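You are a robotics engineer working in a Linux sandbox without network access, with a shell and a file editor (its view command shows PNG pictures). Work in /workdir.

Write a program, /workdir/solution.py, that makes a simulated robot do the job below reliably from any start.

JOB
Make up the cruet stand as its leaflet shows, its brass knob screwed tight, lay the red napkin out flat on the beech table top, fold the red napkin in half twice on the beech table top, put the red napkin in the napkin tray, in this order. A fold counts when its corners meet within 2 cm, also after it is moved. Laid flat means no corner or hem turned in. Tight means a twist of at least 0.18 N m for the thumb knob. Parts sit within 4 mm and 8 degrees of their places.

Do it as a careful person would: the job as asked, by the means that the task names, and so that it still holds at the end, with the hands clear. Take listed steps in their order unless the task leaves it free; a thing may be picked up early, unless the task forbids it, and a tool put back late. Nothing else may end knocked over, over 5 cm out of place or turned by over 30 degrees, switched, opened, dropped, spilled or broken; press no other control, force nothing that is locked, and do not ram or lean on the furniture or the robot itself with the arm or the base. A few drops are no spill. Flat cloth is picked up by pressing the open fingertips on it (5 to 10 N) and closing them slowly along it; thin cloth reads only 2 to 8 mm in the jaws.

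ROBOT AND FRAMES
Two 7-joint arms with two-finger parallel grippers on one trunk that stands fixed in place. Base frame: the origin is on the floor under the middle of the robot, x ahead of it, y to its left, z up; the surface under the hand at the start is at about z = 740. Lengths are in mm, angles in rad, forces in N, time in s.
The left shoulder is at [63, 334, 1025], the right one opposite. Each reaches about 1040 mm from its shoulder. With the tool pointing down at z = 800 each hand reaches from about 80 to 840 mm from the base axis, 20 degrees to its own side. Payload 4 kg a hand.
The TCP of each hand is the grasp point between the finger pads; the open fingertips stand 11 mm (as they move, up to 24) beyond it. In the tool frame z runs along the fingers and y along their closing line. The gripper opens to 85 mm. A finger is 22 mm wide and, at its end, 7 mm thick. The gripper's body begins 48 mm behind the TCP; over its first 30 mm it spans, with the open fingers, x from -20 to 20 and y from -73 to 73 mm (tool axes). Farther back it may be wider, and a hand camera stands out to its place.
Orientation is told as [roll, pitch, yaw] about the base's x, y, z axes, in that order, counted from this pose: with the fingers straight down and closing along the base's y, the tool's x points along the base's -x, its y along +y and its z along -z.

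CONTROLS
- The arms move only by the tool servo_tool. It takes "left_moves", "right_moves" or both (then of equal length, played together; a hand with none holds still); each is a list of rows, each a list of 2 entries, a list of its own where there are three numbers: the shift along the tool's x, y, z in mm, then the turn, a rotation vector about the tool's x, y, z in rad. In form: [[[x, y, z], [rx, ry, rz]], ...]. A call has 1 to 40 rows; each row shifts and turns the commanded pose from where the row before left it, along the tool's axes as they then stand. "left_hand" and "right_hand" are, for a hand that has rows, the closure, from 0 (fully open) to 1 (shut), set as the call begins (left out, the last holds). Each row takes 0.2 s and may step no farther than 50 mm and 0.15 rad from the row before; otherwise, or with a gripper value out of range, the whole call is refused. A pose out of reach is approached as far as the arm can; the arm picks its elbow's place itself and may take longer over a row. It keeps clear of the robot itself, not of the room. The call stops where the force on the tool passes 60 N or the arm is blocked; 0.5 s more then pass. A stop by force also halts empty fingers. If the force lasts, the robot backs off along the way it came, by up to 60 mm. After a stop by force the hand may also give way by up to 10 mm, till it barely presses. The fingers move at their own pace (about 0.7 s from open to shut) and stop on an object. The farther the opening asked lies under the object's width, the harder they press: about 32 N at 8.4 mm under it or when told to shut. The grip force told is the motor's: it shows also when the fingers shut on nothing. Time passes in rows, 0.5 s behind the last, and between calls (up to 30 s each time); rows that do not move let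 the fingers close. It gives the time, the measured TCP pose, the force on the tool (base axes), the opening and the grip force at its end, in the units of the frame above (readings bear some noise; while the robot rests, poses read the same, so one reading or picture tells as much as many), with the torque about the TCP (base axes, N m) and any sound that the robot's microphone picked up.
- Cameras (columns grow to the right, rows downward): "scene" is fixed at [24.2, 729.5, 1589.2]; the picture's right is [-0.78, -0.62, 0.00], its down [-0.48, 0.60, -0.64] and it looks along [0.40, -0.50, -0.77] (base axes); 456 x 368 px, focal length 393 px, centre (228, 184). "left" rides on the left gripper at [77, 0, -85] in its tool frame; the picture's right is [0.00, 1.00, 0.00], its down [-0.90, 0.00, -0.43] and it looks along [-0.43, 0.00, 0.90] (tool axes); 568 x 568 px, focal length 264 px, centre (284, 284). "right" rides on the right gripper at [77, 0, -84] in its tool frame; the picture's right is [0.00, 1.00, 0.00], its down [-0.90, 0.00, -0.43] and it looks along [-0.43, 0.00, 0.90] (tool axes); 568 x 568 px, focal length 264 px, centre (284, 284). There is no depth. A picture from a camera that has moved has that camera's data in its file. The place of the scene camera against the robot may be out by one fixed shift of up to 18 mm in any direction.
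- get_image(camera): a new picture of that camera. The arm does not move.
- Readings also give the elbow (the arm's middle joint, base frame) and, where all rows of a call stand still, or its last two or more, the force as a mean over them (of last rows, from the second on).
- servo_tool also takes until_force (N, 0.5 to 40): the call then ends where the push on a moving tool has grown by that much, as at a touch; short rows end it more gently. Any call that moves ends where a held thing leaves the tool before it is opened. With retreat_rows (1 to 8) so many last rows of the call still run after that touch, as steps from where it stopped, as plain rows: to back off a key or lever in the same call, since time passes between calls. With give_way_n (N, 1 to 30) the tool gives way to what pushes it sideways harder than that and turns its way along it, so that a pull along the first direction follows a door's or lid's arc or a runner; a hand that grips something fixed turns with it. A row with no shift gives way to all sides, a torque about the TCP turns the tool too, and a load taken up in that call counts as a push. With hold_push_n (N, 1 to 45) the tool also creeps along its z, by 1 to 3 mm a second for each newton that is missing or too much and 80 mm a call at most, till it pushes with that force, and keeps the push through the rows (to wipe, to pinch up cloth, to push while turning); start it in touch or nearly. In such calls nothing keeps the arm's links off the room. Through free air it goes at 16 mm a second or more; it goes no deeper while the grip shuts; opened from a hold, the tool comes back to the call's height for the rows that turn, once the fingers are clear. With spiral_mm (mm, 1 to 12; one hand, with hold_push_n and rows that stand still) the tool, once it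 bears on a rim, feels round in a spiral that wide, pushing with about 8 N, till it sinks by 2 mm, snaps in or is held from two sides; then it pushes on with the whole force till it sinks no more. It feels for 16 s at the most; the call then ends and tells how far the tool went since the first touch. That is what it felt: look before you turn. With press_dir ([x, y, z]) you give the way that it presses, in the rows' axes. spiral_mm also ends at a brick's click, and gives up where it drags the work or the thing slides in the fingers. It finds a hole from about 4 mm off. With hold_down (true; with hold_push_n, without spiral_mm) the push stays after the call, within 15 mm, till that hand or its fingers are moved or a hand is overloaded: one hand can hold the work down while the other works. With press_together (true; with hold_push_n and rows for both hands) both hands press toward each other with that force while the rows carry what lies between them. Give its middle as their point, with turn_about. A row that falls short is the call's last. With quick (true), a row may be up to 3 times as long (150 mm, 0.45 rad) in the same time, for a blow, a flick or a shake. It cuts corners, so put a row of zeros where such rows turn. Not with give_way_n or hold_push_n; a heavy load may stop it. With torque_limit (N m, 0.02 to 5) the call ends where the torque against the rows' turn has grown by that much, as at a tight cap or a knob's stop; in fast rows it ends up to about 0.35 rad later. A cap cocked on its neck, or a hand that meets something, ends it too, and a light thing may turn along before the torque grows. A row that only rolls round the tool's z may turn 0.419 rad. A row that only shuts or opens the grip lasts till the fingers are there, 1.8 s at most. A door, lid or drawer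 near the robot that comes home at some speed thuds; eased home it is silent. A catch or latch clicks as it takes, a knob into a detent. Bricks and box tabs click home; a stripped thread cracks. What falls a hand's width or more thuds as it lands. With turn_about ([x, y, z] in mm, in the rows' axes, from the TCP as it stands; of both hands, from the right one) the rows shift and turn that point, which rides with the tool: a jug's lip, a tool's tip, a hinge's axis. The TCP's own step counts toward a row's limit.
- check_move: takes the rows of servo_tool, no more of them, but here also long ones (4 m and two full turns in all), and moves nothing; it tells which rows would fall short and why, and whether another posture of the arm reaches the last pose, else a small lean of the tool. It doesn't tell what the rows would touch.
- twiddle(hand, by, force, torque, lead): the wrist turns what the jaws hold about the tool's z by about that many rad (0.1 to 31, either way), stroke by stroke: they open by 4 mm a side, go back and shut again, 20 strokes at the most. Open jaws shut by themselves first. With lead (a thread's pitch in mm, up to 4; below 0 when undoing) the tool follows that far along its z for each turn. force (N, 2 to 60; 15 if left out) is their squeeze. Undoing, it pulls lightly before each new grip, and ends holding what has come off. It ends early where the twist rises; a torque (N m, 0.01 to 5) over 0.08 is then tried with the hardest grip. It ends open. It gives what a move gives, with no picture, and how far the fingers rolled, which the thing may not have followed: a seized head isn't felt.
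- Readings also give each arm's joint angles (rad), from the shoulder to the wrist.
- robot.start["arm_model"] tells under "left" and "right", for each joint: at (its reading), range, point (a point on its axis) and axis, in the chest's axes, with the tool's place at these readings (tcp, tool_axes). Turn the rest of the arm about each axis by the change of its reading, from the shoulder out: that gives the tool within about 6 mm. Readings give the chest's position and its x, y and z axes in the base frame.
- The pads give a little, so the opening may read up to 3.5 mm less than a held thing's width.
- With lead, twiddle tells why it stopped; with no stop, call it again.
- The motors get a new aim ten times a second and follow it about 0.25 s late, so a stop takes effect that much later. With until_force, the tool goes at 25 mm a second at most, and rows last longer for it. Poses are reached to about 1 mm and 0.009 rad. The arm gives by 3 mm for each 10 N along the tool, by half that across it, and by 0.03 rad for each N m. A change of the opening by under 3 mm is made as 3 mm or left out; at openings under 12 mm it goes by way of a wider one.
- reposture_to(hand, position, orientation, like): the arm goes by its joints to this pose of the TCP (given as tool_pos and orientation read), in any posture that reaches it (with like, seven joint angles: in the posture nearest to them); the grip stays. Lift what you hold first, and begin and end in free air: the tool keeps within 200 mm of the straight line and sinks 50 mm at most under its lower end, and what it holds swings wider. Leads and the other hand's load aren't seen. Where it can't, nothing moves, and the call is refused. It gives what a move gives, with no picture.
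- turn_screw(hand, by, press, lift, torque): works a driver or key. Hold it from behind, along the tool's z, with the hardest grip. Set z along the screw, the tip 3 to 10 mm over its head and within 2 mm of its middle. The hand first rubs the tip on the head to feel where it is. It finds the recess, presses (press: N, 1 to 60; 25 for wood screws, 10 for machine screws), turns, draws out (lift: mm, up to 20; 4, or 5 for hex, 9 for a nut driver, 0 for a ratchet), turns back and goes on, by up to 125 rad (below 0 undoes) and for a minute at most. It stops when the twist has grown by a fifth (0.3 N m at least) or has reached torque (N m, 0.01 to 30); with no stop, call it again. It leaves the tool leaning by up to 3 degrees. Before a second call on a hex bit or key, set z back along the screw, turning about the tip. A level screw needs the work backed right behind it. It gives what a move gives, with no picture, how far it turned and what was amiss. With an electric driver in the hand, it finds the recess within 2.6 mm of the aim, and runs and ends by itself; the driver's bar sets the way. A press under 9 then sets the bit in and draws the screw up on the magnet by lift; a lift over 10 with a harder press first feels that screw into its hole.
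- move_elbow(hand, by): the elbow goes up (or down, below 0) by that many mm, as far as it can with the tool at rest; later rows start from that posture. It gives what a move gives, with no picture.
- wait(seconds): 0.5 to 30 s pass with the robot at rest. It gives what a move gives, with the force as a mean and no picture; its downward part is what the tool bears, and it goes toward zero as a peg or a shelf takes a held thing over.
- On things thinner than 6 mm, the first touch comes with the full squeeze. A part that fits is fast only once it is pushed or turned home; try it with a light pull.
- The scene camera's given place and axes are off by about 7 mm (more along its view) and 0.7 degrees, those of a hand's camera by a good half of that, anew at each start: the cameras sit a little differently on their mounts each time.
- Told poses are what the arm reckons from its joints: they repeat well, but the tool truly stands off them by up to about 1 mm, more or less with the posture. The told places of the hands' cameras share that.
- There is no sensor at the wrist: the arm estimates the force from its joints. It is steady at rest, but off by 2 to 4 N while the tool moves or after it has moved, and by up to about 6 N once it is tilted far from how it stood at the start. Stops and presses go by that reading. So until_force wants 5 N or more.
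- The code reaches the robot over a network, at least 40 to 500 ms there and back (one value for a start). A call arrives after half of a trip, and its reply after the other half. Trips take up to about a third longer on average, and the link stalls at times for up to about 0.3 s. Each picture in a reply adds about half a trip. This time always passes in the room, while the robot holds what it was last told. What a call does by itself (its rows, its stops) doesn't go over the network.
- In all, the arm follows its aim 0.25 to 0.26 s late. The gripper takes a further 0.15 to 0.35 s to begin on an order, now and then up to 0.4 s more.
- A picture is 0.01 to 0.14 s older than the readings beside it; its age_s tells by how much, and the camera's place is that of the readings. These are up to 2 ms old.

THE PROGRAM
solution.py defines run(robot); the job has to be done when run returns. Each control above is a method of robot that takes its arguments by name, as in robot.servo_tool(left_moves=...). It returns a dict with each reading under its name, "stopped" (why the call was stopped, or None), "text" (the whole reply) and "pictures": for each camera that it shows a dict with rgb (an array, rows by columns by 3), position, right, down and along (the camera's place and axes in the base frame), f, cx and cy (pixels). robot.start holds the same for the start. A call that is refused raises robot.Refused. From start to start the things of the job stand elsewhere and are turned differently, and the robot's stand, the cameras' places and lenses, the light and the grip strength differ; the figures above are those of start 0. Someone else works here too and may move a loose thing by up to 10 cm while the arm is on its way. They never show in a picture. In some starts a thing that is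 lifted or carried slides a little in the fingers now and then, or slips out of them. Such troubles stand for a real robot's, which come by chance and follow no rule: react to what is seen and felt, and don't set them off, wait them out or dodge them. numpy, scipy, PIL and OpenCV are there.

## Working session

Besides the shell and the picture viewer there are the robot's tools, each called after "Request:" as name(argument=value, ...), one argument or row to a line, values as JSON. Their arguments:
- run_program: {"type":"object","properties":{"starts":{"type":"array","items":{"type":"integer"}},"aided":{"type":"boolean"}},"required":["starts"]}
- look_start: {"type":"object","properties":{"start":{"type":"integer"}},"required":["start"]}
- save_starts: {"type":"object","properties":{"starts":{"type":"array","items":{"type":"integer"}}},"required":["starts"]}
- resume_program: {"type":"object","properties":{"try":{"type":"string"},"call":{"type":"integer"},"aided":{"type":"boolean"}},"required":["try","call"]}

Start 0 reads:
time_s: 0.0
left_tool_pos: [502.3, 375.0, 1092.5]
left_orientation: [0.0, -0.002, -0.002]
left_wrist_force: [0.0, 0.0, 0.0]
left_wrist_torque: [0.0, 0.0, 0.0]
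left_grip_width: 85.1
left_grip_force: 0.0
left_joint angles: [0.588, 0.449, 1.122, 1.354, -0.401, 1.58, -2.653]
left_elbow: [221.1, 233.1, 1400.8]
right_tool_pos: [444.6, -117.2, 1064.4]
right_orientation: [0.0, 0.0, 0.0]
right_wrist_force: [0.0, 0.0, 0.0]
right_wrist_torque: [0.0, 0.0, 0.0]
right_grip_width: 85.1
right_grip_force: 0.1
right_joint angles: [0.103, 0.372, -0.593, 1.407, 0.208, 1.426, 2.447]
right_elbow: [210.0, -321.1, 1417.9]
chest position: [0.1, 0.1, 1024.8]
chest axes: [[1.0, -0.0002, 0.0], [0.0002, 1.0, 0.0], [0.0, 0.0, 1.0]]
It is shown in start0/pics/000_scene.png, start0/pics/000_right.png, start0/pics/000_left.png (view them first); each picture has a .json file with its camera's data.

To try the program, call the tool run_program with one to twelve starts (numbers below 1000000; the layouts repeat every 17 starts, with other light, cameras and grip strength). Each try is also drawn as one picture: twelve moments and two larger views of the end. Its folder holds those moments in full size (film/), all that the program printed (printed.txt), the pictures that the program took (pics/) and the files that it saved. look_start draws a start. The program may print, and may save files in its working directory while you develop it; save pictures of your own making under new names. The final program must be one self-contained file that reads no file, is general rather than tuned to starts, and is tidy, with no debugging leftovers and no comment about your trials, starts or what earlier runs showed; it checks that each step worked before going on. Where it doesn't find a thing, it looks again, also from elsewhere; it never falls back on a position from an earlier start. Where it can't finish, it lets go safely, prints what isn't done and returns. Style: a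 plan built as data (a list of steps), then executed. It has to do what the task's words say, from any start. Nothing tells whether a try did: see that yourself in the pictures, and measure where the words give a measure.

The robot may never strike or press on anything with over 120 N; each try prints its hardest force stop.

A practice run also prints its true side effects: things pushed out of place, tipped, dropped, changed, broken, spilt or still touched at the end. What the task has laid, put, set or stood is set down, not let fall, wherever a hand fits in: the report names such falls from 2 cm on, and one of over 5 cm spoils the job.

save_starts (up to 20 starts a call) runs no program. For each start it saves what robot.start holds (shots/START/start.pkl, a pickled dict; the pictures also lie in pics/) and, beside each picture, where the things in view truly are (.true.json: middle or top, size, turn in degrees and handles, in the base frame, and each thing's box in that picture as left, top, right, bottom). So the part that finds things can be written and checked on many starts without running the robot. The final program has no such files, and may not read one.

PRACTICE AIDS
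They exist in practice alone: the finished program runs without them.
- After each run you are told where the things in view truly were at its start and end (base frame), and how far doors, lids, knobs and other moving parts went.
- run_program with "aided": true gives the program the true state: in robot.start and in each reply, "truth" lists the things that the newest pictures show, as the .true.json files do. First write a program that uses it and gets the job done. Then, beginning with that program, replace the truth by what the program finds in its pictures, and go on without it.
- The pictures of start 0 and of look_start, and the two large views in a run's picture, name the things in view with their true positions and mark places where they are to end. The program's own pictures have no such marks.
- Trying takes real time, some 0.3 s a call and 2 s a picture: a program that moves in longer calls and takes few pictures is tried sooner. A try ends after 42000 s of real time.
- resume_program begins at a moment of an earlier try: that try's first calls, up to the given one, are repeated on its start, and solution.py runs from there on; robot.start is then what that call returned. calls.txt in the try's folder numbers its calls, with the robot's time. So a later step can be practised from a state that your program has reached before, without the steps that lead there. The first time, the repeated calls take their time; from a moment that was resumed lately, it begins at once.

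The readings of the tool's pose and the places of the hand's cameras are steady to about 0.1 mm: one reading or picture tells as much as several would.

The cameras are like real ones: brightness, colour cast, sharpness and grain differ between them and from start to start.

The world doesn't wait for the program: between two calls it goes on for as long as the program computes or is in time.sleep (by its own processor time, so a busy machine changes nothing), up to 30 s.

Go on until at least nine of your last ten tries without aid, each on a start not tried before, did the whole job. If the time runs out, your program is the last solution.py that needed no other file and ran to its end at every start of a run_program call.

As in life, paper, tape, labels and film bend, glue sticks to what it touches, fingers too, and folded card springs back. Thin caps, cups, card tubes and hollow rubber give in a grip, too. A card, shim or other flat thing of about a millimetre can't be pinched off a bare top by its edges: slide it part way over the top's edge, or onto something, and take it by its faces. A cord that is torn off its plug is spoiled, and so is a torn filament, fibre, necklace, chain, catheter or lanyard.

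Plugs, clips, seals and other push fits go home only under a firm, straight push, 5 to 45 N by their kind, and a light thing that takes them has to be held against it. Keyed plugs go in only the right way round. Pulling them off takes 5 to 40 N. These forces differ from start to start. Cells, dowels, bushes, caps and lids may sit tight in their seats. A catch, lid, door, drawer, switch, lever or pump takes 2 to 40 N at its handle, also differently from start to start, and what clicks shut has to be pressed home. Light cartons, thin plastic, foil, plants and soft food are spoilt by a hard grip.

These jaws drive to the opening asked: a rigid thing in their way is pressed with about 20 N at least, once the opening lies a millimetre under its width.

```bash
cd /workdir; ls -laR . | head -60; cat start0/pics/*.json
```

```text
.:
total 16
drwxr-xr-x  4 agent agent 4096 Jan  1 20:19 .
drwxr-xr-x 22 root  root  4096 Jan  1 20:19 ..
drwxr-xr-x  2 agent agent 4096 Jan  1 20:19 pics
drwxr-xr-x  3 agent agent 4096 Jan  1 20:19 start0

./pics:
total 8
drwxr-xr-x 2 agent agent 4096 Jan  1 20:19 .
drwxr-xr-x 4 agent agent 4096 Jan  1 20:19 ..

./start0:
total 12
drwxr-xr-x 3 agent agent 4096 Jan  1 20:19 .
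drwxr-xr-x 4 agent agent 4096 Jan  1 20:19 ..
drwxr-xr-x 2 agent agent 4096 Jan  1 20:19 pics

./start0/pics:
total 1048
drwxr-xr-x 2 agent agent   4096 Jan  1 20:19 .
drwxr-xr-x 3 agent agent   4096 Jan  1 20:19 ..
-rw-r--r-- 1 agent agent    193 Jan  1  1970 000_left.json
-rw-r--r-- 1 agent agent 358245 Jan  1  1970 000_left.png
-rw-r--r-- 1 agent agent    194 Jan  1  1970 000_right.json
-rw-r--r-- 1 agent agent 420443 Jan  1  1970 000_right.png
-rw-r--r-- 1 agent agent    193 Jan  1  1970 000_scene.json
-rw-r--r-- 1 agent agent 266878 Jan  1  1970 000_scene.png
{"position": [426.2, 375.7, 1178.0], "right": [0.0012, 1.0, 0.0008], "down": [0.9021, -0.0013, 0.4315], "along": [0.4315, 0.0001, -0.9021], "f": 264.0, "cx": 284.0, "cy": 284.0, "age_s": 0.086}{"position": [368.1, -115.8, 1147.5], "right": [0.0004, 1.0, -0.0003], "down": [0.903, -0.0002, 0.4296], "along": [0.4296, -0.0004, -0.903], "f": 264.0, "cx": 284.0, "cy": 284.0, "age_s": 0.083}{"position": [24.2, 729.5, 1589.2], "right": [-0.7829, -0.6222, 0.0], "down": [-0.4768, 0.6, -0.6424], "along": [0.3997, -0.5029, -0.7664], "f": 392.8, "cx": 228.0, "cy": 184.0, "age_s": 0.071}
```

View /workdir/start0/pics/000_scene.png

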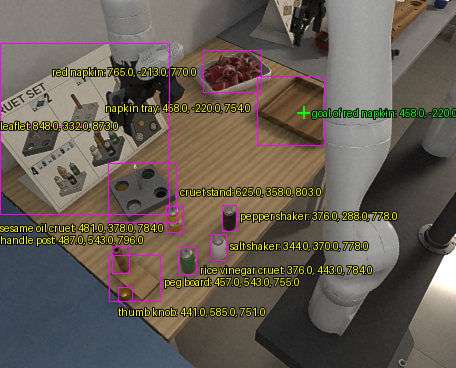

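View /workdir/start0/pics/000_right.png

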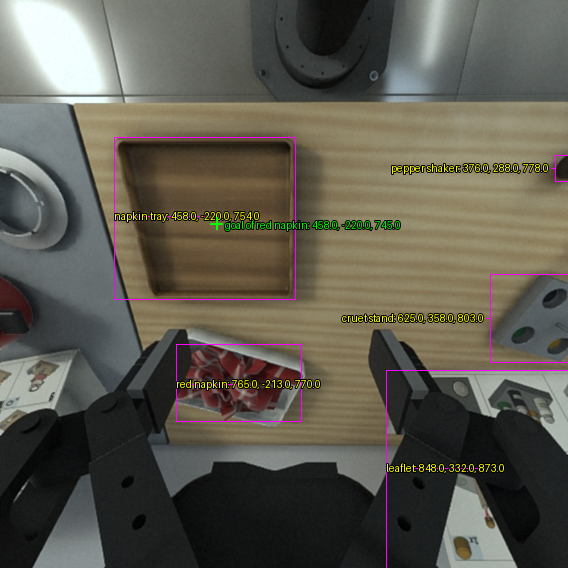

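View /workdir/start0/pics/000_left.png

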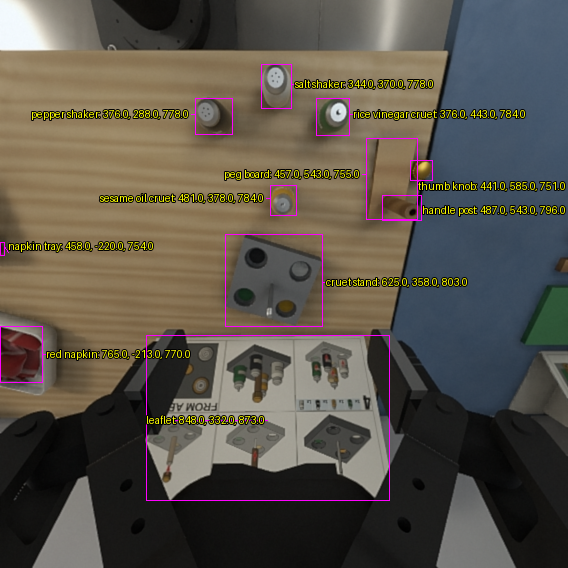

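Request:
save_starts(
  starts=[0,1,2,3,4,5,6,7,8,9,10,11,12,13,14,15,16],
)

```text
shots/0: start.pkl, pics/000_scene.true.json, pics/000_right.true.json, pics/000_left.true.json
shots/1: start.pkl, pics/000_scene.true.json, pics/000_right.true.json, pics/000_left.true.json
shots/2: start.pkl, pics/000_scene.true.json, pics/000_right.true.json, pics/000_left.true.json
shots/3: start.pkl, pics/000_scene.true.json, pics/000_right.true.json, pics/000_left.true.json
shots/4: start.pkl, pics/000_scene.true.json, pics/000_right.true.json, pics/000_left.true.json
shots/5: start.pkl, pics/000_scene.true.json, pics/000_right.true.json, pics/000_left.true.json
shots/6: start.pkl, pics/000_scene.true.json, pics/000_right.true.json, pics/000_left.true.json
shots/7: start.pkl, pics/000_scene.true.json, pics/000_right.true.json, pics/000_left.true.json
shots/8: start.pkl, pics/000_scene.true.json, pics/000_right.true.json, pics/000_left.true.json
shots/9: start.pkl, pics/000_scene.true.json, pics/000_right.true.json, pics/000_left.true.json
shots/10: start.pkl, pics/000_scene.true.json, pics/000_right.true.json, pics/000_left.true.json
shots/11: start.pkl, pics/000_scene.true.json, pics/000_right.true.json, pics/000_left.true.json
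shots/12: start.pkl, pics/000_scene.true.json, pics/000_right.true.json, pics/000_left.true.json
shots/13: start.pkl, pics/000_scene.true.json, pics/000_right.true.json, pics/000_left.true.json
shots/14: start.pkl, pics/000_scene.true.json, pics/000_right.true.json, pics/000_left.true.json
shots/15: start.pkl, pics/000_scene.true.json, pics/000_right.true.json, pics/000_left.true.json
shots/16: start.pkl, pics/000_scene.true.json, pics/000_right.true.json, pics/000_left.true.json
```

```bash
cd /workdir; nproc; free -g; python3 -V; python3 -c "import cv2,scipy,numpy,PIL;print(cv2.__version__,scipy.__version__,numpy.__version__,PIL.__version__)"; pip list 2>/dev/null | head -60
```

```text
2
               total        used        free      shared  buff/cache   available
Mem:               3           0           3           0           0           3
Swap:              0           0           0
Python 3.13.15
4.12.0 1.16.1 2.3.5 12.3.0
```

```bash
cd /workdir; ls -R shots/0; for f in shots/0/pics/*.true.json; do echo $f; cat $f; echo; done; python3 -c "
import pickle
d=pickle.load(open('shots/0/start.pkl','rb'))
for k,v in d.items():
    if k=='pictures':
        print({c:{a:(b.shape if hasattr(b,'shape') else b) for a,b in p.items()} for c,p in v.items()})
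    else: print(k,repr(v))
"
```

```text
shots/0:
pics
start.pkl

shots/0/pics:
000_left.json
000_left.png
000_left.true.json
000_right.json
000_right.png
000_right.true.json
000_scene.json
000_scene.png
000_scene.true.json
shots/0/pics/000_left.true.json
{"time_s": 0.0, "things": [{"name": "cruet stand", "centre": [625.0, 358.0, 803.0], "size": [136.0, 136.0, 126.0], "yaw": -108.0, "tilt": 0, "foot_top_z": [740.0, 866.0], "box": [225, 234, 322, 326]}, {"name": "handle post", "centre": [487.0, 543.0, 796.0], "size": [20.0, 20.0, 88.0], "yaw": -90.0, "tilt": 0, "foot_top_z": [752.0, 840.0], "box": [382, 195, 421, 220]}, {"name": "salt shaker", "centre": [344.0, 370.0, 778.0], "size": [36.0, 36.0, 76.0], "yaw": -42.0, "tilt": 0, "foot_top_z": [740.0, 816.0], "box": [261, 64, 291, 108]}, {"name": "pepper shaker", "centre": [376.0, 288.0, 778.0], "size": [36.0, 36.0, 76.0], "yaw": 62.0, "tilt": 0, "foot_top_z": [740.0, 816.0], "box": [195, 98, 232, 134]}, {"name": "sesame oil cruet", "centre": [481.0, 378.0, 784.0], "size": [36.0, 36.0, 88.0], "yaw": -110.0, "tilt": 0, "foot_top_z": [740.0, 828.0], "box": [270, 185, 296, 215]}, {"name": "rice vinegar cruet", "centre": [376.0, 443.0, 784.0], "size": [36.0, 36.0, 88.0], "yaw": -11.0, "tilt": 0, "foot_top_z": [740.0, 828.0], "box": [316, 98, 349, 135]}, {"name": "thumb knob", "centre": [441.0, 585.0, 751.0], "size": [28.0, 28.0, 22.0], "yaw": -153.0, "tilt": 0, "foot_top_z": [740.0, 762.0], "box": [410, 160, 432, 180]}, {"name": "red napkin", "centre": [765.0, -213.0, 770.0], "corners": [[862.0, -172.0, 757.0], [734.0, -90.0, 763.0], [663.0, -251.0, 756.0], [801.0, -341.0, 757.0]], "top_z": 801.0, "own_corners": [[749.0, -84.0, 759.0], [663.0, -251.0, 756.0], [801.0, -341.0, 757.0], [862.0, -172.0, 757.0]], "lies_open": 0.32,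 "box": [0, 326, 42, 382]}, {"name": "beech table top", "top": [648.0, 100.0, 740.0], "size": [970.0, 680.0], "yaw": -90.0}, {"name": "napkin tray", "top": [458.0, -220.0, 745.0], "size": [222.0, 222.0], "yaw": -90.0}, {"name": "napkin tray", "centre": [458.0, -220.0, 754.0], "size": [236.0, 236.0, 28.0], "yaw": -90.0, "tilt": 0, "foot_top_z": [740.0, 768.0], "box": [0, 242, 4, 255]}, {"name": "peg board", "centre": [457.0, 543.0, 755.0], "size": [55.0, 115.0, 30.0], "yaw": -90.0, "tilt": 0, "foot_top_z": [740.0, 770.0], "box": [366, 138, 417, 219]}, {"name": "leaflet", "centre": [848.0, 332.0, 873.0], "size": [420.0, 193.0, 265.0], "yaw": -89.0, "tilt": 0, "foot_top_z": [740.0, 1005.0], "box": [146, 335, 389, 500]}]}
shots/0/pics/000_right.true.json
{"time_s": 0.0, "things": [{"name": "cruet stand", "centre": [625.0, 358.0, 803.0], "size": [136.0, 136.0, 126.0], "yaw": -108.0, "tilt": 0, "foot_top_z": [740.0, 866.0], "box": [490, 274, 568, 362]}, {"name": "handle post", "centre": [487.0, 543.0, 796.0], "size": [20.0, 20.0, 88.0], "yaw": -90.0, "tilt": 0, "foot_top_z": [752.0, 840.0]}, {"name": "salt shaker", "centre": [344.0, 370.0, 778.0], "size": [36.0, 36.0, 76.0], "yaw": -42.0, "tilt": 0, "foot_top_z": [740.0, 816.0]}, {"name": "pepper shaker", "centre": [376.0, 288.0, 778.0], "size": [36.0, 36.0, 76.0], "yaw": 62.0, "tilt": 0, "foot_top_z": [740.0, 816.0], "box": [555, 155, 568, 181]}, {"name": "sesame oil cruet", "centre": [481.0, 378.0, 784.0], "size": [36.0, 36.0, 88.0], "yaw": -110.0, "tilt": 0, "foot_top_z": [740.0, 828.0]}, {"name": "rice vinegar cruet", "centre": [376.0, 443.0, 784.0], "size": [36.0, 36.0, 88.0], "yaw": -11.0, "tilt": 0, "foot_top_z": [740.0, 828.0]}, {"name": "thumb knob", "centre": [441.0, 585.0, 751.0], "size": [28.0, 28.0, 22.0], "yaw":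 -153.0, "tilt": 0, "foot_top_z": [740.0, 762.0]}, {"name": "red napkin", "centre": [765.0, -213.0, 770.0], "corners": [[862.0, -172.0, 757.0], [734.0, -90.0, 763.0], [663.0, -251.0, 756.0], [801.0, -341.0, 757.0]], "top_z": 801.0, "own_corners": [[749.0, -84.0, 759.0], [663.0, -251.0, 756.0], [801.0, -341.0, 757.0], [862.0, -172.0, 757.0]], "lies_open": 0.32, "box": [176, 344, 301, 421]}, {"name": "beech table top", "top": [648.0, 100.0, 740.0], "size": [970.0, 680.0], "yaw": -90.0}, {"name": "napkin tray", "top": [458.0, -220.0, 745.0], "size": [222.0, 222.0], "yaw": -90.0}, {"name": "napkin tray", "centre": [458.0, -220.0, 754.0], "size": [236.0, 236.0, 28.0], "yaw": -90.0, "tilt": 0, "foot_top_z": [740.0, 768.0], "box": [114, 137, 295, 299]}, {"name": "peg board", "centre": [457.0, 543.0, 755.0], "size": [55.0, 115.0, 30.0], "yaw": -90.0, "tilt": 0, "foot_top_z": [740.0, 770.0]}, {"name": "leaflet", "centre": [848.0, 332.0, 873.0], "size": [420.0, 193.0, 265.0], "yaw": -89.0, "tilt": 0, "foot_top_z": [740.0, 1005.0], "box": [386, 370, 568, 568]}]}
shots/0/pics/000_scene.true.json
{"time_s": 0.0, "things": [{"name": "cruet stand", "centre": [625.0, 358.0, 803.0], "size": [136.0, 136.0, 126.0], "yaw": -108.0, "tilt": 0, "foot_top_z": [740.0, 866.0], "box": [108, 163, 176, 222]}, {"name": "handle post", "centre": [487.0, 543.0, 796.0], "size": [20.0, 20.0, 88.0], "yaw": -90.0, "tilt": 0, "foot_top_z": [752.0, 840.0], "box": [112, 246, 129, 273]}, {"name": "salt shaker", "centre": [344.0, 370.0, 778.0], "size": [36.0, 36.0, 76.0], "yaw": -42.0, "tilt": 0, "foot_top_z": [740.0, 816.0], "box": [211, 234, 226, 260]}, {"name": "pepper shaker", "centre": [376.0, 288.0, 778.0], "size": [36.0, 36.0, 76.0], "yaw": 62.0, "tilt": 0, "foot_top_z": [740.0, 816.0], "box": [222, 205,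 236, 231]}, {"name": "sesame oil cruet", "centre": [481.0, 378.0, 784.0], "size": [36.0, 36.0, 88.0], "yaw": -110.0, "tilt": 0, "foot_top_z": [740.0, 828.0], "box": [166, 206, 183, 232]}, {"name": "rice vinegar cruet", "centre": [376.0, 443.0, 784.0], "size": [36.0, 36.0, 88.0], "yaw": -11.0, "tilt": 0, "foot_top_z": [740.0, 828.0], "box": [179, 247, 196, 274]}, {"name": "thumb knob", "centre": [441.0, 585.0, 751.0], "size": [28.0, 28.0, 22.0], "yaw": -153.0, "tilt": 0, "foot_top_z": [740.0, 762.0], "box": [118, 287, 132, 301]}, {"name": "red napkin", "centre": [765.0, -213.0, 770.0], "corners": [[862.0, -172.0, 757.0], [734.0, -90.0, 763.0], [663.0, -251.0, 756.0], [801.0, -341.0, 757.0]], "top_z": 801.0, "own_corners": [[749.0, -84.0, 759.0], [663.0, -251.0, 756.0], [801.0, -341.0, 757.0], [862.0, -172.0, 757.0]], "lies_open": 0.32, "box": [203, 50, 261, 92]}, {"name": "beech table top", "top": [648.0, 100.0, 740.0], "size": [970.0, 680.0], "yaw": -90.0}, {"name": "napkin tray", "top": [458.0, -220.0, 745.0], "size": [222.0, 222.0], "yaw": -90.0}, {"name": "napkin tray", "centre": [458.0, -220.0, 754.0], "size": [236.0, 236.0, 28.0], "yaw": -90.0, "tilt": 0, "foot_top_z": [740.0, 768.0], "box": [257, 76, 324, 145]}, {"name": "peg board", "centre": [457.0, 543.0, 755.0], "size": [55.0, 115.0, 30.0], "yaw": -90.0, "tilt": 0, "foot_top_z": [740.0, 770.0], "box": [109, 255, 160, 301]}, {"name": "leaflet", "centre": [848.0, 332.0, 873.0], "size": [420.0, 193.0, 265.0], "yaw": -89.0, "tilt": 0, "foot_top_z": [740.0, 1005.0], "box": [0, 43, 169, 214]}]}
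stopped None
text 'time_s: 0.0\nleft_tool_pos: [502.3, 375.0, 1092.5]\nleft_orientation: [0.0, -0.002, -0.002]\nleft_wrist_force: [0.0, 0.0, 0.0]\nleft_wrist_torque: [0.0, 0.0, 0.0]\nleft_grip_width: 85.1\nleft_grip_force: 0.0\nleft_joint angles: [0.588, 0.449, 1.122, 1.354, -0.401, 1.58, -2.653]\nleft_elbow: [221.1, 233.1, 1400.8]\nright_tool_pos: [444.6, -117.2, 1064.4]\nright_orientation: [0.0, 0.0, 0.0]\nright_wrist_force: [0.0, 0.0, 0.0]\nright_wrist_torque: [0.0, 0.0, 0.0]\nright_grip_width: 85.1\nright_grip_force: 0.1\nright_joint angles: [0.103, 0.372, -0.593, 1.407, 0.208, 1.426, 2.447]\nright_elbow: [210.0, -321.1, 1417.9]\nchest position: [0.1, 0.1, 1024.8]\nchest axes: [[1.0, -0.0002, 0.0], [0.0002, 1.0, 0.0], [0.0, 0.0, 1.0]]'
time_s 0.0
left_tool_pos [502.3, 375.0, 1092.5]
left_orientation [0.0, -0.002, -0.002]
left_wrist_force [0.0, 0.0, 0.0]
left_wrist_torque [0.0, 0.0, 0.0]
left_grip_width 85.1
left_grip_force 0.0
left_joint angles [0.588, 0.449, 1.122, 1.354, -0.401, 1.58, -2.653]
left_elbow [221.1, 233.1, 1400.8]
right_tool_pos [444.6, -117.2, 1064.4]
right_orientation [0.0, 0.0, 0.0]
right_wrist_force [0.0, 0.0, 0.0]
right_wrist_torque [0.0, 0.0, 0.0]
right_grip_width 85.1
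right_grip_force 0.1
right_joint angles [0.103, 0.372, -0.593, 1.407, 0.208, 1.426, 2.447]
right_elbow [210.0, -321.1, 1417.9]
chest position [0.1, 0.1, 1024.8]
chest axes [[1.0, -0.0002, 0.0], [0.0002, 1.0, 0.0], [0.0, 0.0, 1.0]]
{'scene': {'position': (3,), 'right': (3,), 'down': (3,), 'along': (3,), 'f': 392.8, 'cx': 228.0, 'cy': 184.0, 'age_s': 0.071, 'rgb': (368, 456, 3)}, 'right': {'position': (3,), 'right': (3,), 'down': (3,), 'along': (3,), 'f': 264.0, 'cx': 284.0, 'cy': 284.0, 'age_s': 0.083, 'rgb': (568, 568, 3)}, 'left': {'position': (3,), 'right': (3,), 'down': (3,), 'along': (3,), 'f': 264.0, 'cx': 284.0, 'cy': 284.0, 'age_s': 0.086, 'rgb': (568, 568, 3)}}
arm_model {'left': {'at': [0.58835, 0.44872, 1.1219, 1.35403, -0.40212, 1.57917, -2.65325], 'range': [[-3.05433, 3.05433], [-2.19911, 2.19911], [-3.05433, 3.05433], [0.03491, 2.53073], [-3.05433, 3.05433], [-2.04204, 2.04204], [-3.05433, 3.05433]], 'point': [[60.0, 330.0, -128.4], [63.0, 334.5, 0.0], [142.4, 289.1, 189.6], [221.1, 233.3, 376.6], [408.0, 325.7, 376.2], [501.7, 375.2, 377.3], [502.1, 375.1, 209.8]], 'axis': [[0.0, 0.0, -1.0], [0.555, 0.8319, 0.0], [0.3608, -0.2407, 0.901], [-0.4345, 0.8115, 0.3908], [0.8835, 0.4683, 0.01], [-0.4683, 0.8836, -0.0005], [0.0018, 0.0004, -1.0]], 'slides': [False, False, False, False, False, False, False], 'tcp': [502.3, 375.1, 67.8], 'tool_axes': [[-1.0, 0.001, -0.0018], [0.001, 1.0, 0.0004], [0.0018, 0.0004, -1.0]]}, 'right': {'at': [0.10315, 0.37228, -0.59324, 1.40639, 0.20752, 1.42576, 2.44713], 'range': [[-3.05433, 3.05433], [-2.19911, 2.19911], [-3.05433, 3.05433], [0.03491, 2.53073], [-3.05433, 3.05433], [-2.04204, 2.04204], [-3.05433, 3.05433]], 'point': [[60.0, -330.0, -128.4], [60.6, -335.3, 0.0], [137.3, -333.8, 196.0], [209.6, -321.0, 393.2], [364.2,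 -184.1, 364.3], [444.7, -116.9, 348.9], [444.5, -116.9, 181.5]], 'axis': [[0.0, 0.0, 1.0], [-0.103, 0.9947, 0.0], [-0.3618, -0.0374, -0.9315], [-0.6033, 0.7712, 0.2033], [-0.7604, -0.6331, 0.145], [-0.6399, 0.7684, -0.0006], [0.0001, 0.0008, 1.0]], 'slides': [False, False, False, False, False, False, False], 'tcp': [444.5, -117.1, 39.4], 'tool_axes': [[-1.0, 0.0, 0.0001], [0.0, 1.0, -0.0008], [-0.0001, -0.0008, -1.0]]}}
```

```bash
cd /workdir; mkdir -p v; cat > mont.py <<'E'
import pickle,sys,numpy as np,cv2
from PIL import Image
def load(s): return pickle.load(open(f'/workdir/shots/{s}/start.pkl','rb'))
if __name__=='__main__':
  for cam in ['scene','left','right']:
    for g,rng in enumerate([range(0,6),range(6,12),range(12,17)]):
        ims=[]
        for s in rng:
            im=np.ascontiguousarray(load(s)['pictures'][cam]['rgb']).copy()
            cv2.putText(im,str(s),(5,25),0,0.9,(255,255,0),2); ims.append(im)
        while len(ims)<6: ims.append(ims[0]*0)
        Image.fromarray(np.vstack([np.hstack(ims[:3]),np.hstack(ims[3:])])).save(f'v/{cam}_{g}.png')
E
python3 mont.py
```

```text
(no output)
```

View /workdir/v/scene_0.png

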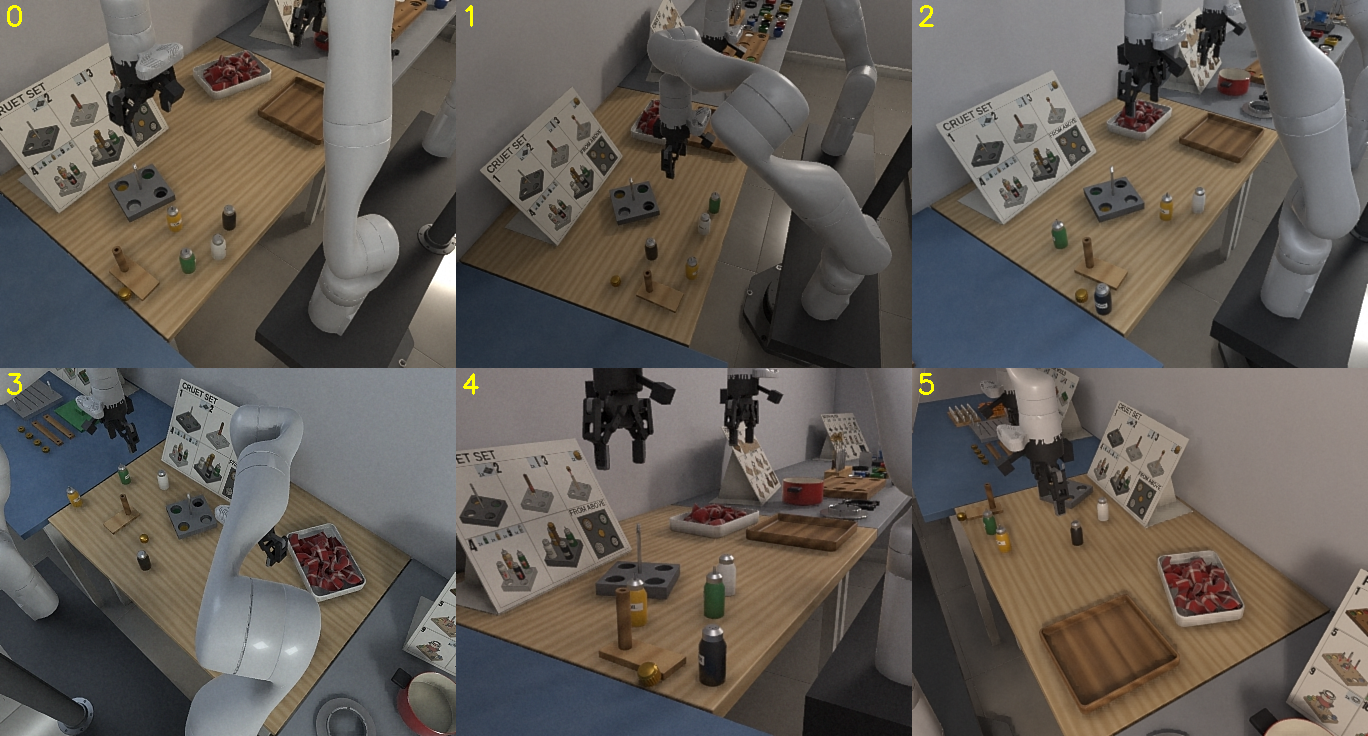

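View /workdir/v/left_0.png

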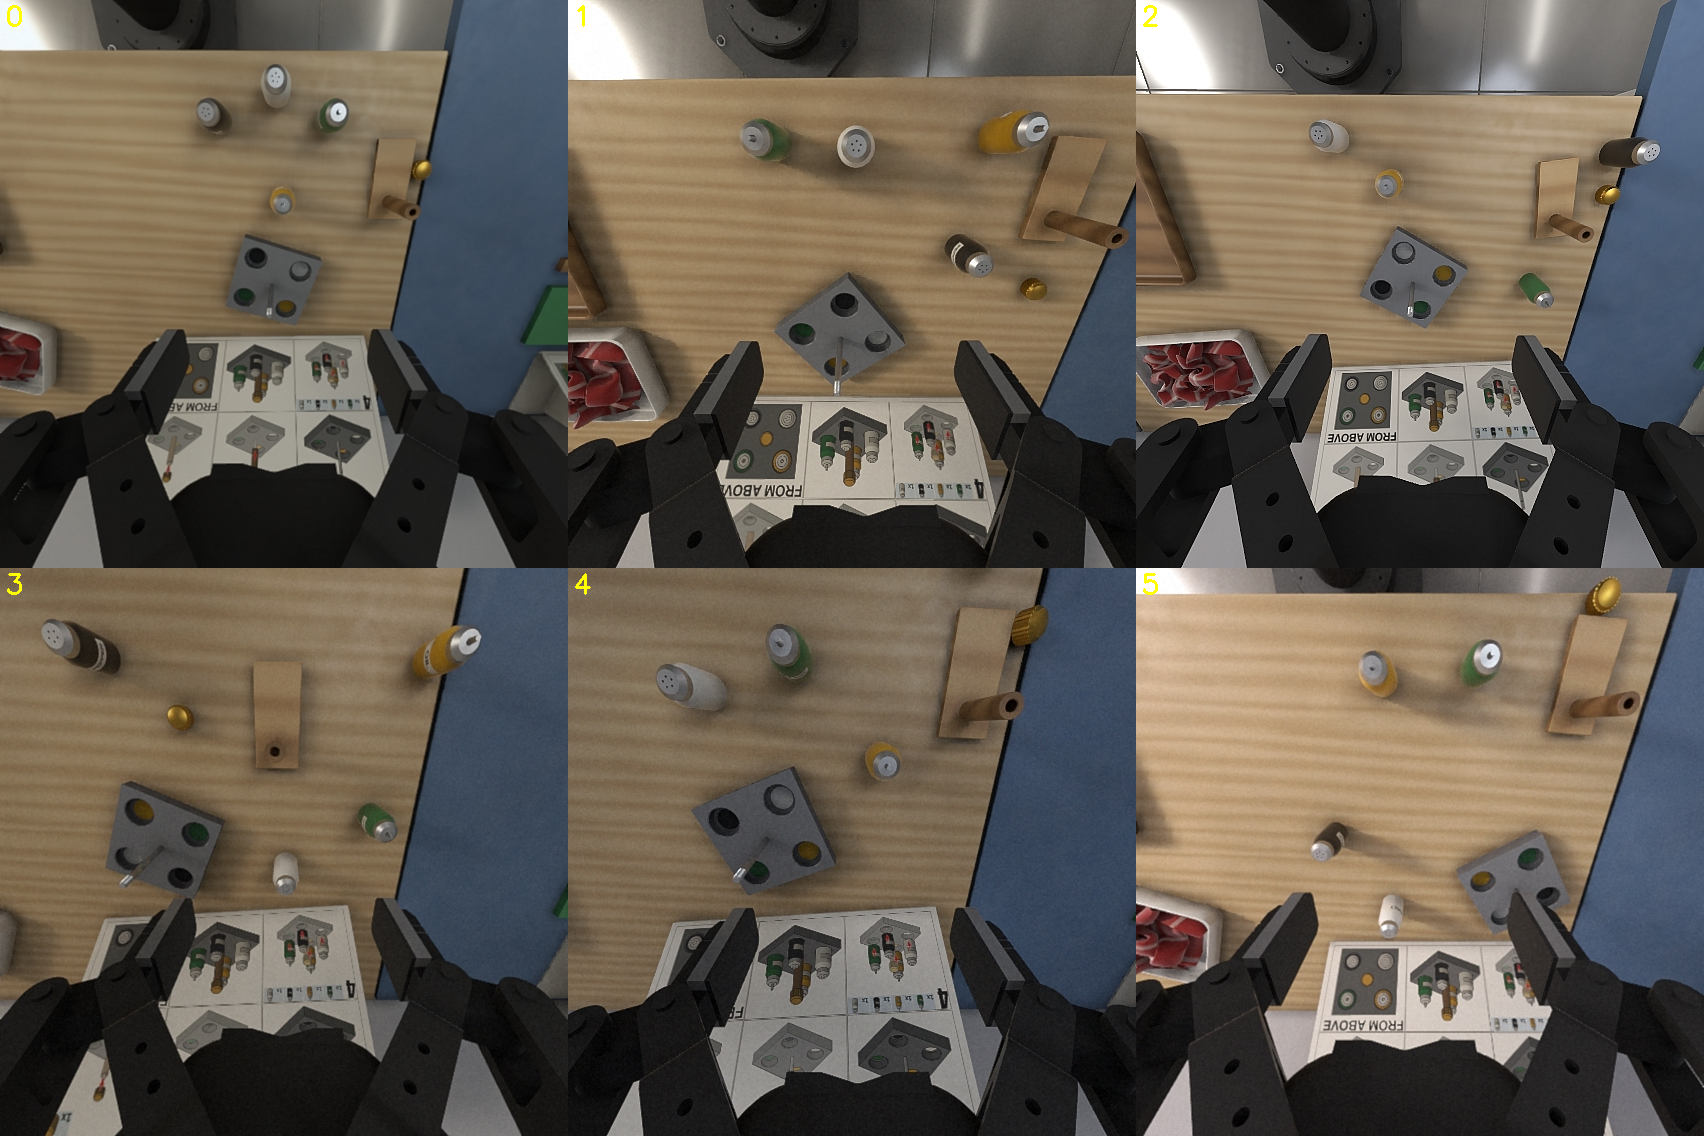

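```bash
cd /workdir; python3 -c "
import json
for s in range(17):
    seen={}
    for c in ['scene','left','right']:
        for t in json.load(open(f'shots/{s}/pics/000_{c}.true.json'))['things']:
            seen[t['name']+('T' if 'top' in t else '')]=t
    print('---',s)
    print('; '.join(f\"{n} {[int(v) for v in t.get('centre',t.get('top'))]} {[int(v) for v in t.get('size',[])]} {t.get('yaw')}\" for n,t in seen.items()))
" | head -14
```

```text
--- 0
cruet stand [625, 358, 803] [136, 136, 126] -108.0; handle post [487, 543, 796] [20, 20, 88] -90.0; salt shaker [344, 370, 778] [36, 36, 76] -42.0; pepper shaker [376, 288, 778] [36, 36, 76] 62.0; sesame oil cruet [481, 378, 784] [36, 36, 88] -110.0; rice vinegar cruet [376, 443, 784] [36, 36, 88] -11.0; thumb knob [441, 585, 751] [28, 28, 22] -153.0; red napkin [765, -213, 770] [] None; beech table topT [648, 100, 740] [970, 680] -90.0; napkin trayT [458, -220, 745] [222, 222] -90.0; napkin tray [458, -220, 754] [236, 236, 28] -90.0; peg board [457, 543, 755] [55, 115, 30] -90.0; leaflet [848, 332, 873] [420, 193, 265] -89.0
--- 1
cruet stand [659, 187, 803] [136, 136, 126] -142.0; handle post [492, 449, 796] [20, 20, 88] -94.0; salt shaker [414, 209, 778] [36, 36, 76] 176.0; pepper shaker [530, 344, 778] [36, 36, 76] -1.0; sesame oil cruet [402, 363, 784] [36, 36, 88] -102.0; rice vinegar cruet [408, 120, 784] [36, 36, 88] 19.0; thumb knob [589, 456, 751] [28, 28, 22] 153.0; red napkin [741, -239, 770] [] None; beech table topT [698, 50, 740] [970, 680] -90.0; napkin trayT [508, -270, 745] [222, 222] -90.0; napkin tray [508, -270, 754] [236, 236, 28] -90.0; peg board [462, 451, 755] [55, 115, 30] -94.0; linen basket [740, -240, 758] [240, 170, 36] -89.0; leaflet [898, 199, 873] [420, 193, 265] -91.0
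--- 2
cruet stand [568, 281, 803] [136, 136, 126] -31.0; handle post [463, 506, 796] [20, 20, 88] -82.0; salt shaker [351, 174, 778] [36, 36, 76] -4.0; pepper shaker [368, 572, 778] [36, 36, 76] -167.0; sesame oil cruet [409, 251, 784] [36, 36, 88] 179.0; rice vinegar cruet [576, 489, 784] [36, 36, 88] 133.0; thumb knob [425, 579, 751] [28, 28, 22] -160.0; red napkin [774, -150, 770] [] None; beech table topT [648, 100, 740] [970, 680] -90.0; napkin trayT [458, -220, 745] [222, 222] -90.0; napkin tray [458, -220, 754] [236, 236, 28] -90.0; linen basket [773, -151, 758] [240, 170, 36] -85.0; peg board [433, 502, 755] [55, 115, 30] -82.0
--- 3
cruet stand [580, 233, 803] [136, 136, 126] 65.0; handle post [446, 401, 796] [20, 20, 88] -91.0; salt shaker [618, 411, 778] [36, 36, 76] 162.0; pepper shaker [351, 205, 778] [36, 36, 76] 147.0; sesame oil cruet [357, 575, 784] [36, 36, 88] 18.0; rice vinegar cruet [540, 532, 784] [36, 36, 88] 27.0; thumb knob [414, 284, 751] [28, 28, 22] 123.0; red napkin [733, -199, 770] [] None; beech table topT [598, 100, 740] [970, 680] -90.0; napkin trayT [408, -220, 745] [222, 222] -90.0; peg board [416, 402, 755] [55, 115, 30] -91.0; napkin tray [408, -220, 754] [236, 236, 28] -90.0; leaflet [807, 312, 873] [420, 193, 265] -86.0
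--- 4
cruet stand [565, 253, 803] [136, 136, 126] -69.0; handle post [419, 491, 796] [20, 20, 88] -93.0; salt shaker [400, 207, 778] [36, 36, 76] 45.0; pepper shaker [279, 488, 778] [36, 36, 76] 118.0; sesame oil cruet [468, 397, 784] [36, 36, 88] -160.0; rice vinegar cruet [373, 306, 784] [36, 36, 88] 91.0; thumb knob [346, 537, 756] [28, 28, 22] 165.0; red napkin [661, -243, 770] [] None; beech table topT [598, 50, 740] [970, 680] -90.0; napkin trayT [408, -270, 745] [222, 222] -90.0; linen basket [659, -244, 758] [240, 170, 36] -95.0; peg board [389, 492, 755] [55, 115, 30] -93.0; napkin tray [408, -270, 754] [236, 236, 28] -90.0; leaflet [800, 292, 873] [420, 193, 265] -86.0
--- 5
cruet stand [660, 368, 803] [136, 136, 126] 120.0; handle post [409, 408, 796] [20, 20, 88] -94.0; salt shaker [703, 171, 778] [36, 36, 76] -126.0; pepper shaker [574, 91, 778] [36, 36, 76] 171.0; sesame oil cruet [377, 173, 784] [36, 36, 88] -54.0; rice vinegar cruet [369, 282, 784] [36, 36, 88] -117.0; thumb knob [306, 410, 751] [28, 28, 22] -31.0; red napkin [753, -267, 770] [] None; beech table topT [648, 0, 740] [970, 680] -90.0; napkin trayT [458, -320, 745] [222, 222] -90.0; napkin tray [458, -320, 754] [236, 236, 28] -90.0; peg board [379, 410, 755] [55, 115, 30] -94.0; leaflet [885, 261, 873] [420, 193, 265] -90.0; linen basket [752, -267, 758] [240, 170, 36] -111.0
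--- 6
cruet stand [614, 238, 803] [136, 136, 126] -89.0; handle post [415, 352, 796] [20, 20, 88] -95.0; salt shaker [335, 126, 778] [36, 36, 76] -148.0; pepper shaker [453, 258, 778] [36, 36, 76] 80.0; sesame oil cruet [471, 168, 784] [36, 36, 88] 32.0; rice vinegar cruet [530, 38, 784] [36, 36, 88] -152.0; thumb knob [401, 398, 751] [28, 28, 22] -5.0; red napkin [812, -315, 770] [] None; beech table topT [648, -50, 740] [970, 680] -90.0; napkin trayT [458, -370, 745] [222, 222] -90.0; napkin tray [458, -370, 754] [236, 236, 28] -90.0; peg board [385, 355, 755] [55, 115, 30] -95.0Exception ignored on flushing sys.stdout:
BrokenPipeError: [Errno 32] Broken pipe
```

```bash
cd /workdir; cat > truth.py <<'E'
import json
def truth(s):
    seen={}
    for c in ['scene','left','right']:
        for t in json.load(open(f'/workdir/shots/{s}/pics/000_{c}.true.json'))['things']:
            seen[t['name']+('T' if 'top' in t else '')]=t
    return seen
E
python3 - <<'E'
import numpy as np,cv2
from truth import truth
from mont import load
tiles=[]
for s in range(17):
    T=truth(s); st=load(s)
    im=np.full((300,400,3),255,np.uint8)
    def P(p): return (int(200-(p[1]-30)*0.33),int(290-(p[0]-200)*0.33))
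    def box(c,sz,yaw,col):
        a=np.radians(yaw);u=np.array([np.cos(a),np.sin(a)]);v=np.array([-u[1],u[0]])
        pts=[P(np.array(c[:2])+u*sz[0]/2*i+v*sz[1]/2*j) for i,j in[(1,1),(1,-1),(-1,-1),(-1,1)]]
        cv2.polylines(im,[np.array(pts)],True,col,1)
    col={'salt shaker':(150,150,150),'pepper shaker':(0,0,0),'sesame oil cruet':(0,180,255),'rice vinegar cruet':(0,160,0),'thumb knob':(255,0,255),'handle post':(0,60,140)}
    for n,t in T.items():
        c=t.get('centre',t.get('top'))
        if n in col: cv2.circle(im,P(c),int(t['size'][0]/2*.33+.5),col[n],-1)
        elif n=='red napkin': cv2.circle(im,P(c),8,(0,0,255),-1)
        elif 'size' in t: box(c,t['size'],t['yaw'],(90,90,90))
    for h in['left','right']: cv2.drawMarker(im,P(st[h+'_tool_pos']),(255,0,0),0,10)
    cv2.putText(im,str(s),(2,20),0,.7,(0,0,0),2)
    tiles.append(im)
    print(s,T['beech table topT']['top'],T['beech table topT']['size'],T['beech table topT']['yaw'],'L',st['left_tool_pos'],st['left_orientation'],'R',st['right_tool_pos'],'cam',np.round(st['pictures']['scene']['position']),st['pictures']['left']['f'],st['pictures']['left']['rgb'].shape,st['chest position'], [ (n,t['tilt'],t['foot_top_z']) for n,t in T.items() if t.get('tilt',0)!=0 or (n=='thumb knob' and t['foot_top_z'][0]!=740)], set(T)-set(truth(1)))
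while len(tiles)<20: tiles.append(tiles[0]*0)
cv2.imwrite('v/layouts.png',np.vstack([np.hstack(tiles[i:i+4]) for i in range(0,20,4)]))
E
```

```text
0 [648.0, 100.0, 740.0] [970.0, 680.0] -90.0 L [502.3, 375.0, 1092.5] [0.0, -0.002, -0.002] R [444.6, -117.2, 1064.4] cam [  24.  730. 1589.] 264.0 (568, 568, 3) [0.1, 0.1, 1024.8] [] set()
1 [698.0, 50.0, 740.0] [970.0, 680.0] -90.0 L [502.1, 208.3, 997.5] [0.0, 0.0, 0.0] R [516.7, -167.5, 1038.2] cam [ 271.  832. 1629.] 264.0 (568, 568, 3) [0.1, 0.1, 1024.7] [] set()
2 [648.0, 100.0, 740.0] [970.0, 680.0] -90.0 L [455.3, 295.8, 1085.6] [0.0, 0.0, 0.0] R [516.9, -167.3, 1041.9] cam [  40.  898. 1446.] 264.0 (568, 568, 3) [-0.1, -0.1, 1024.8] [] set()
3 [598.0, 100.0, 740.0] [970.0, 680.0] -90.0 L [504.8, 409.7, 1018.3] [0.0, 0.0, 0.0] R [438.5, -137.1, 1089.6] cam [  71. -395. 1776.] 264.0 (568, 568, 3) [-0.0, -0.2, 1024.9] [] set()
4 [598.0, 50.0, 740.0] [970.0, 680.0] -90.0 L [510.6, 363.5, 1000.9] [0.0, 0.0, -0.002] R [528.5, -126.4, 997.7] cam [  21.  988. 1086.] 264.0 (568, 568, 3) [-0.0, -0.0, 1024.8] [('thumb knob', 30, [738.0, 774.0])] set()
5 [648.0, 0.0, 740.0] [970.0, 680.0] -90.0 L [499.5, 214.7, 1031.9] [0.0, -0.001, 0.0] R [441.3, -130.5, 1040.6] cam [ 204. -869. 1487.] 264.0 (568, 568, 3) [-0.0, -0.1, 1024.7] [] set()
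6 [648.0, -50.0, 740.0] [970.0, 680.0] -90.0 L [444.5, 115.8, 1091.4] [0.0, 0.0, -0.002] R [477.8, -259.6, 1053.4] cam [-130.  917. 1663.] 264.0 (568, 568, 3) [-0.1, -0.1, 1024.7] [] set()
7 [698.0, 50.0, 740.0] [970.0, 680.0] -90.0 L [485.3, 244.7, 997.7] [-0.002, -0.002, 0.0] R [513.5, -178.2, 1034.4] cam [ 189.  713. 1643.] 264.0 (568, 568, 3) [-0.1, 0.0, 1024.8] [] set()
8 [748.0, 0.0, 740.0] [970.0, 680.0] -90.0 L [495.0, 224.8, 1047.3] [0.0, -0.002, 0.0] R [435.1, -148.3, 1065.8] cam [  67. 1096. 1670.] 264.0 (568, 568, 3) [-0.0, 0.1, 1024.9] [] set()
9 [698.0, -50.0, 740.0] [970.0, 680.0] -90.0 L [522.8, 146.1, 1021.8] [0.0, 0.0, -0.002] R [487.4, -240.9, 1059.7] cam [ 312. -176. 1928.] 264.0 (568, 568, 3) [0.0, -0.1, 1024.7] [('thumb knob', 32, [736.0, 776.0])] set()
10 [648.0, -50.0, 740.0] [970.0, 680.0] -90.0 L [521.6, 153.8, 1026.7] [0.0, -0.003, 0.0] R [489.9, -235.0, 1049.3] cam [  26. -918. 1179.] 264.0 (568, 568, 3) [0.0, 0.2, 1024.8] [('thumb knob', 180, [740.0, 762.0])] set()
11 [598.0, 0.0, 740.0] [970.0, 680.0] -90.0 L [485.6, 244.2, 1056.4] [0.0, 0.0, 0.001] R [436.4, -144.4, 1088.7] cam [  -7. 1543. 1797.] 264.0 (568, 568, 3) [-0.0, 0.2, 1024.6] [] set()
12 [598.0, 0.0, 740.0] [970.0, 680.0] -90.0 L [435.7, 146.2, 1091.4] [0.0, 0.0, 0.0] R [518.0, -162.7, 1000.7] cam [ 142.  888. 1477.] 264.0 (568, 568, 3) [0.0, 0.0, 1025.0] [] set()
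13 [698.0, 100.0, 740.0] [970.0, 680.0] -90.0 L [531.0, 461.7, 1035.3] [0.0, 0.0, 0.0] R [453.3, -76.2, 1094.7] cam [-365.  890. 2300.] 264.0 (568, 568, 3) [0.1, -0.0, 1024.7] [] set()
14 [698.0, -50.0, 740.0] [970.0, 680.0] -90.0 L [419.7, 188.2, 1069.3] [0.0, 0.0, 0.002] R [495.6, -297.7, 1046.9] cam [ 153.  722. 2044.] 264.0 (568, 568, 3) [-0.1, -0.0, 1024.7] [] set()
15 [648.0, 50.0, 740.0] [970.0, 680.0] -90.0 L [470.8, 271.8, 1024.2] [0.0, 0.0, 0.0] R [534.3, -100.2, 988.0] cam [ 210. 1005. 1267.] 264.0 (568, 568, 3) [0.0, -0.0, 1024.9] [] set()
16 [748.0, -100.0, 740.0] [970.0, 680.0] -90.0 L [516.8, 168.7, 1033.3] [0.0, 0.0, 0.0] R [488.8, -237.3, 1007.0] cam [  35.  882. 1802.] 264.0 (568, 568, 3) [0.2, 0.2, 1024.8] [] set()
```

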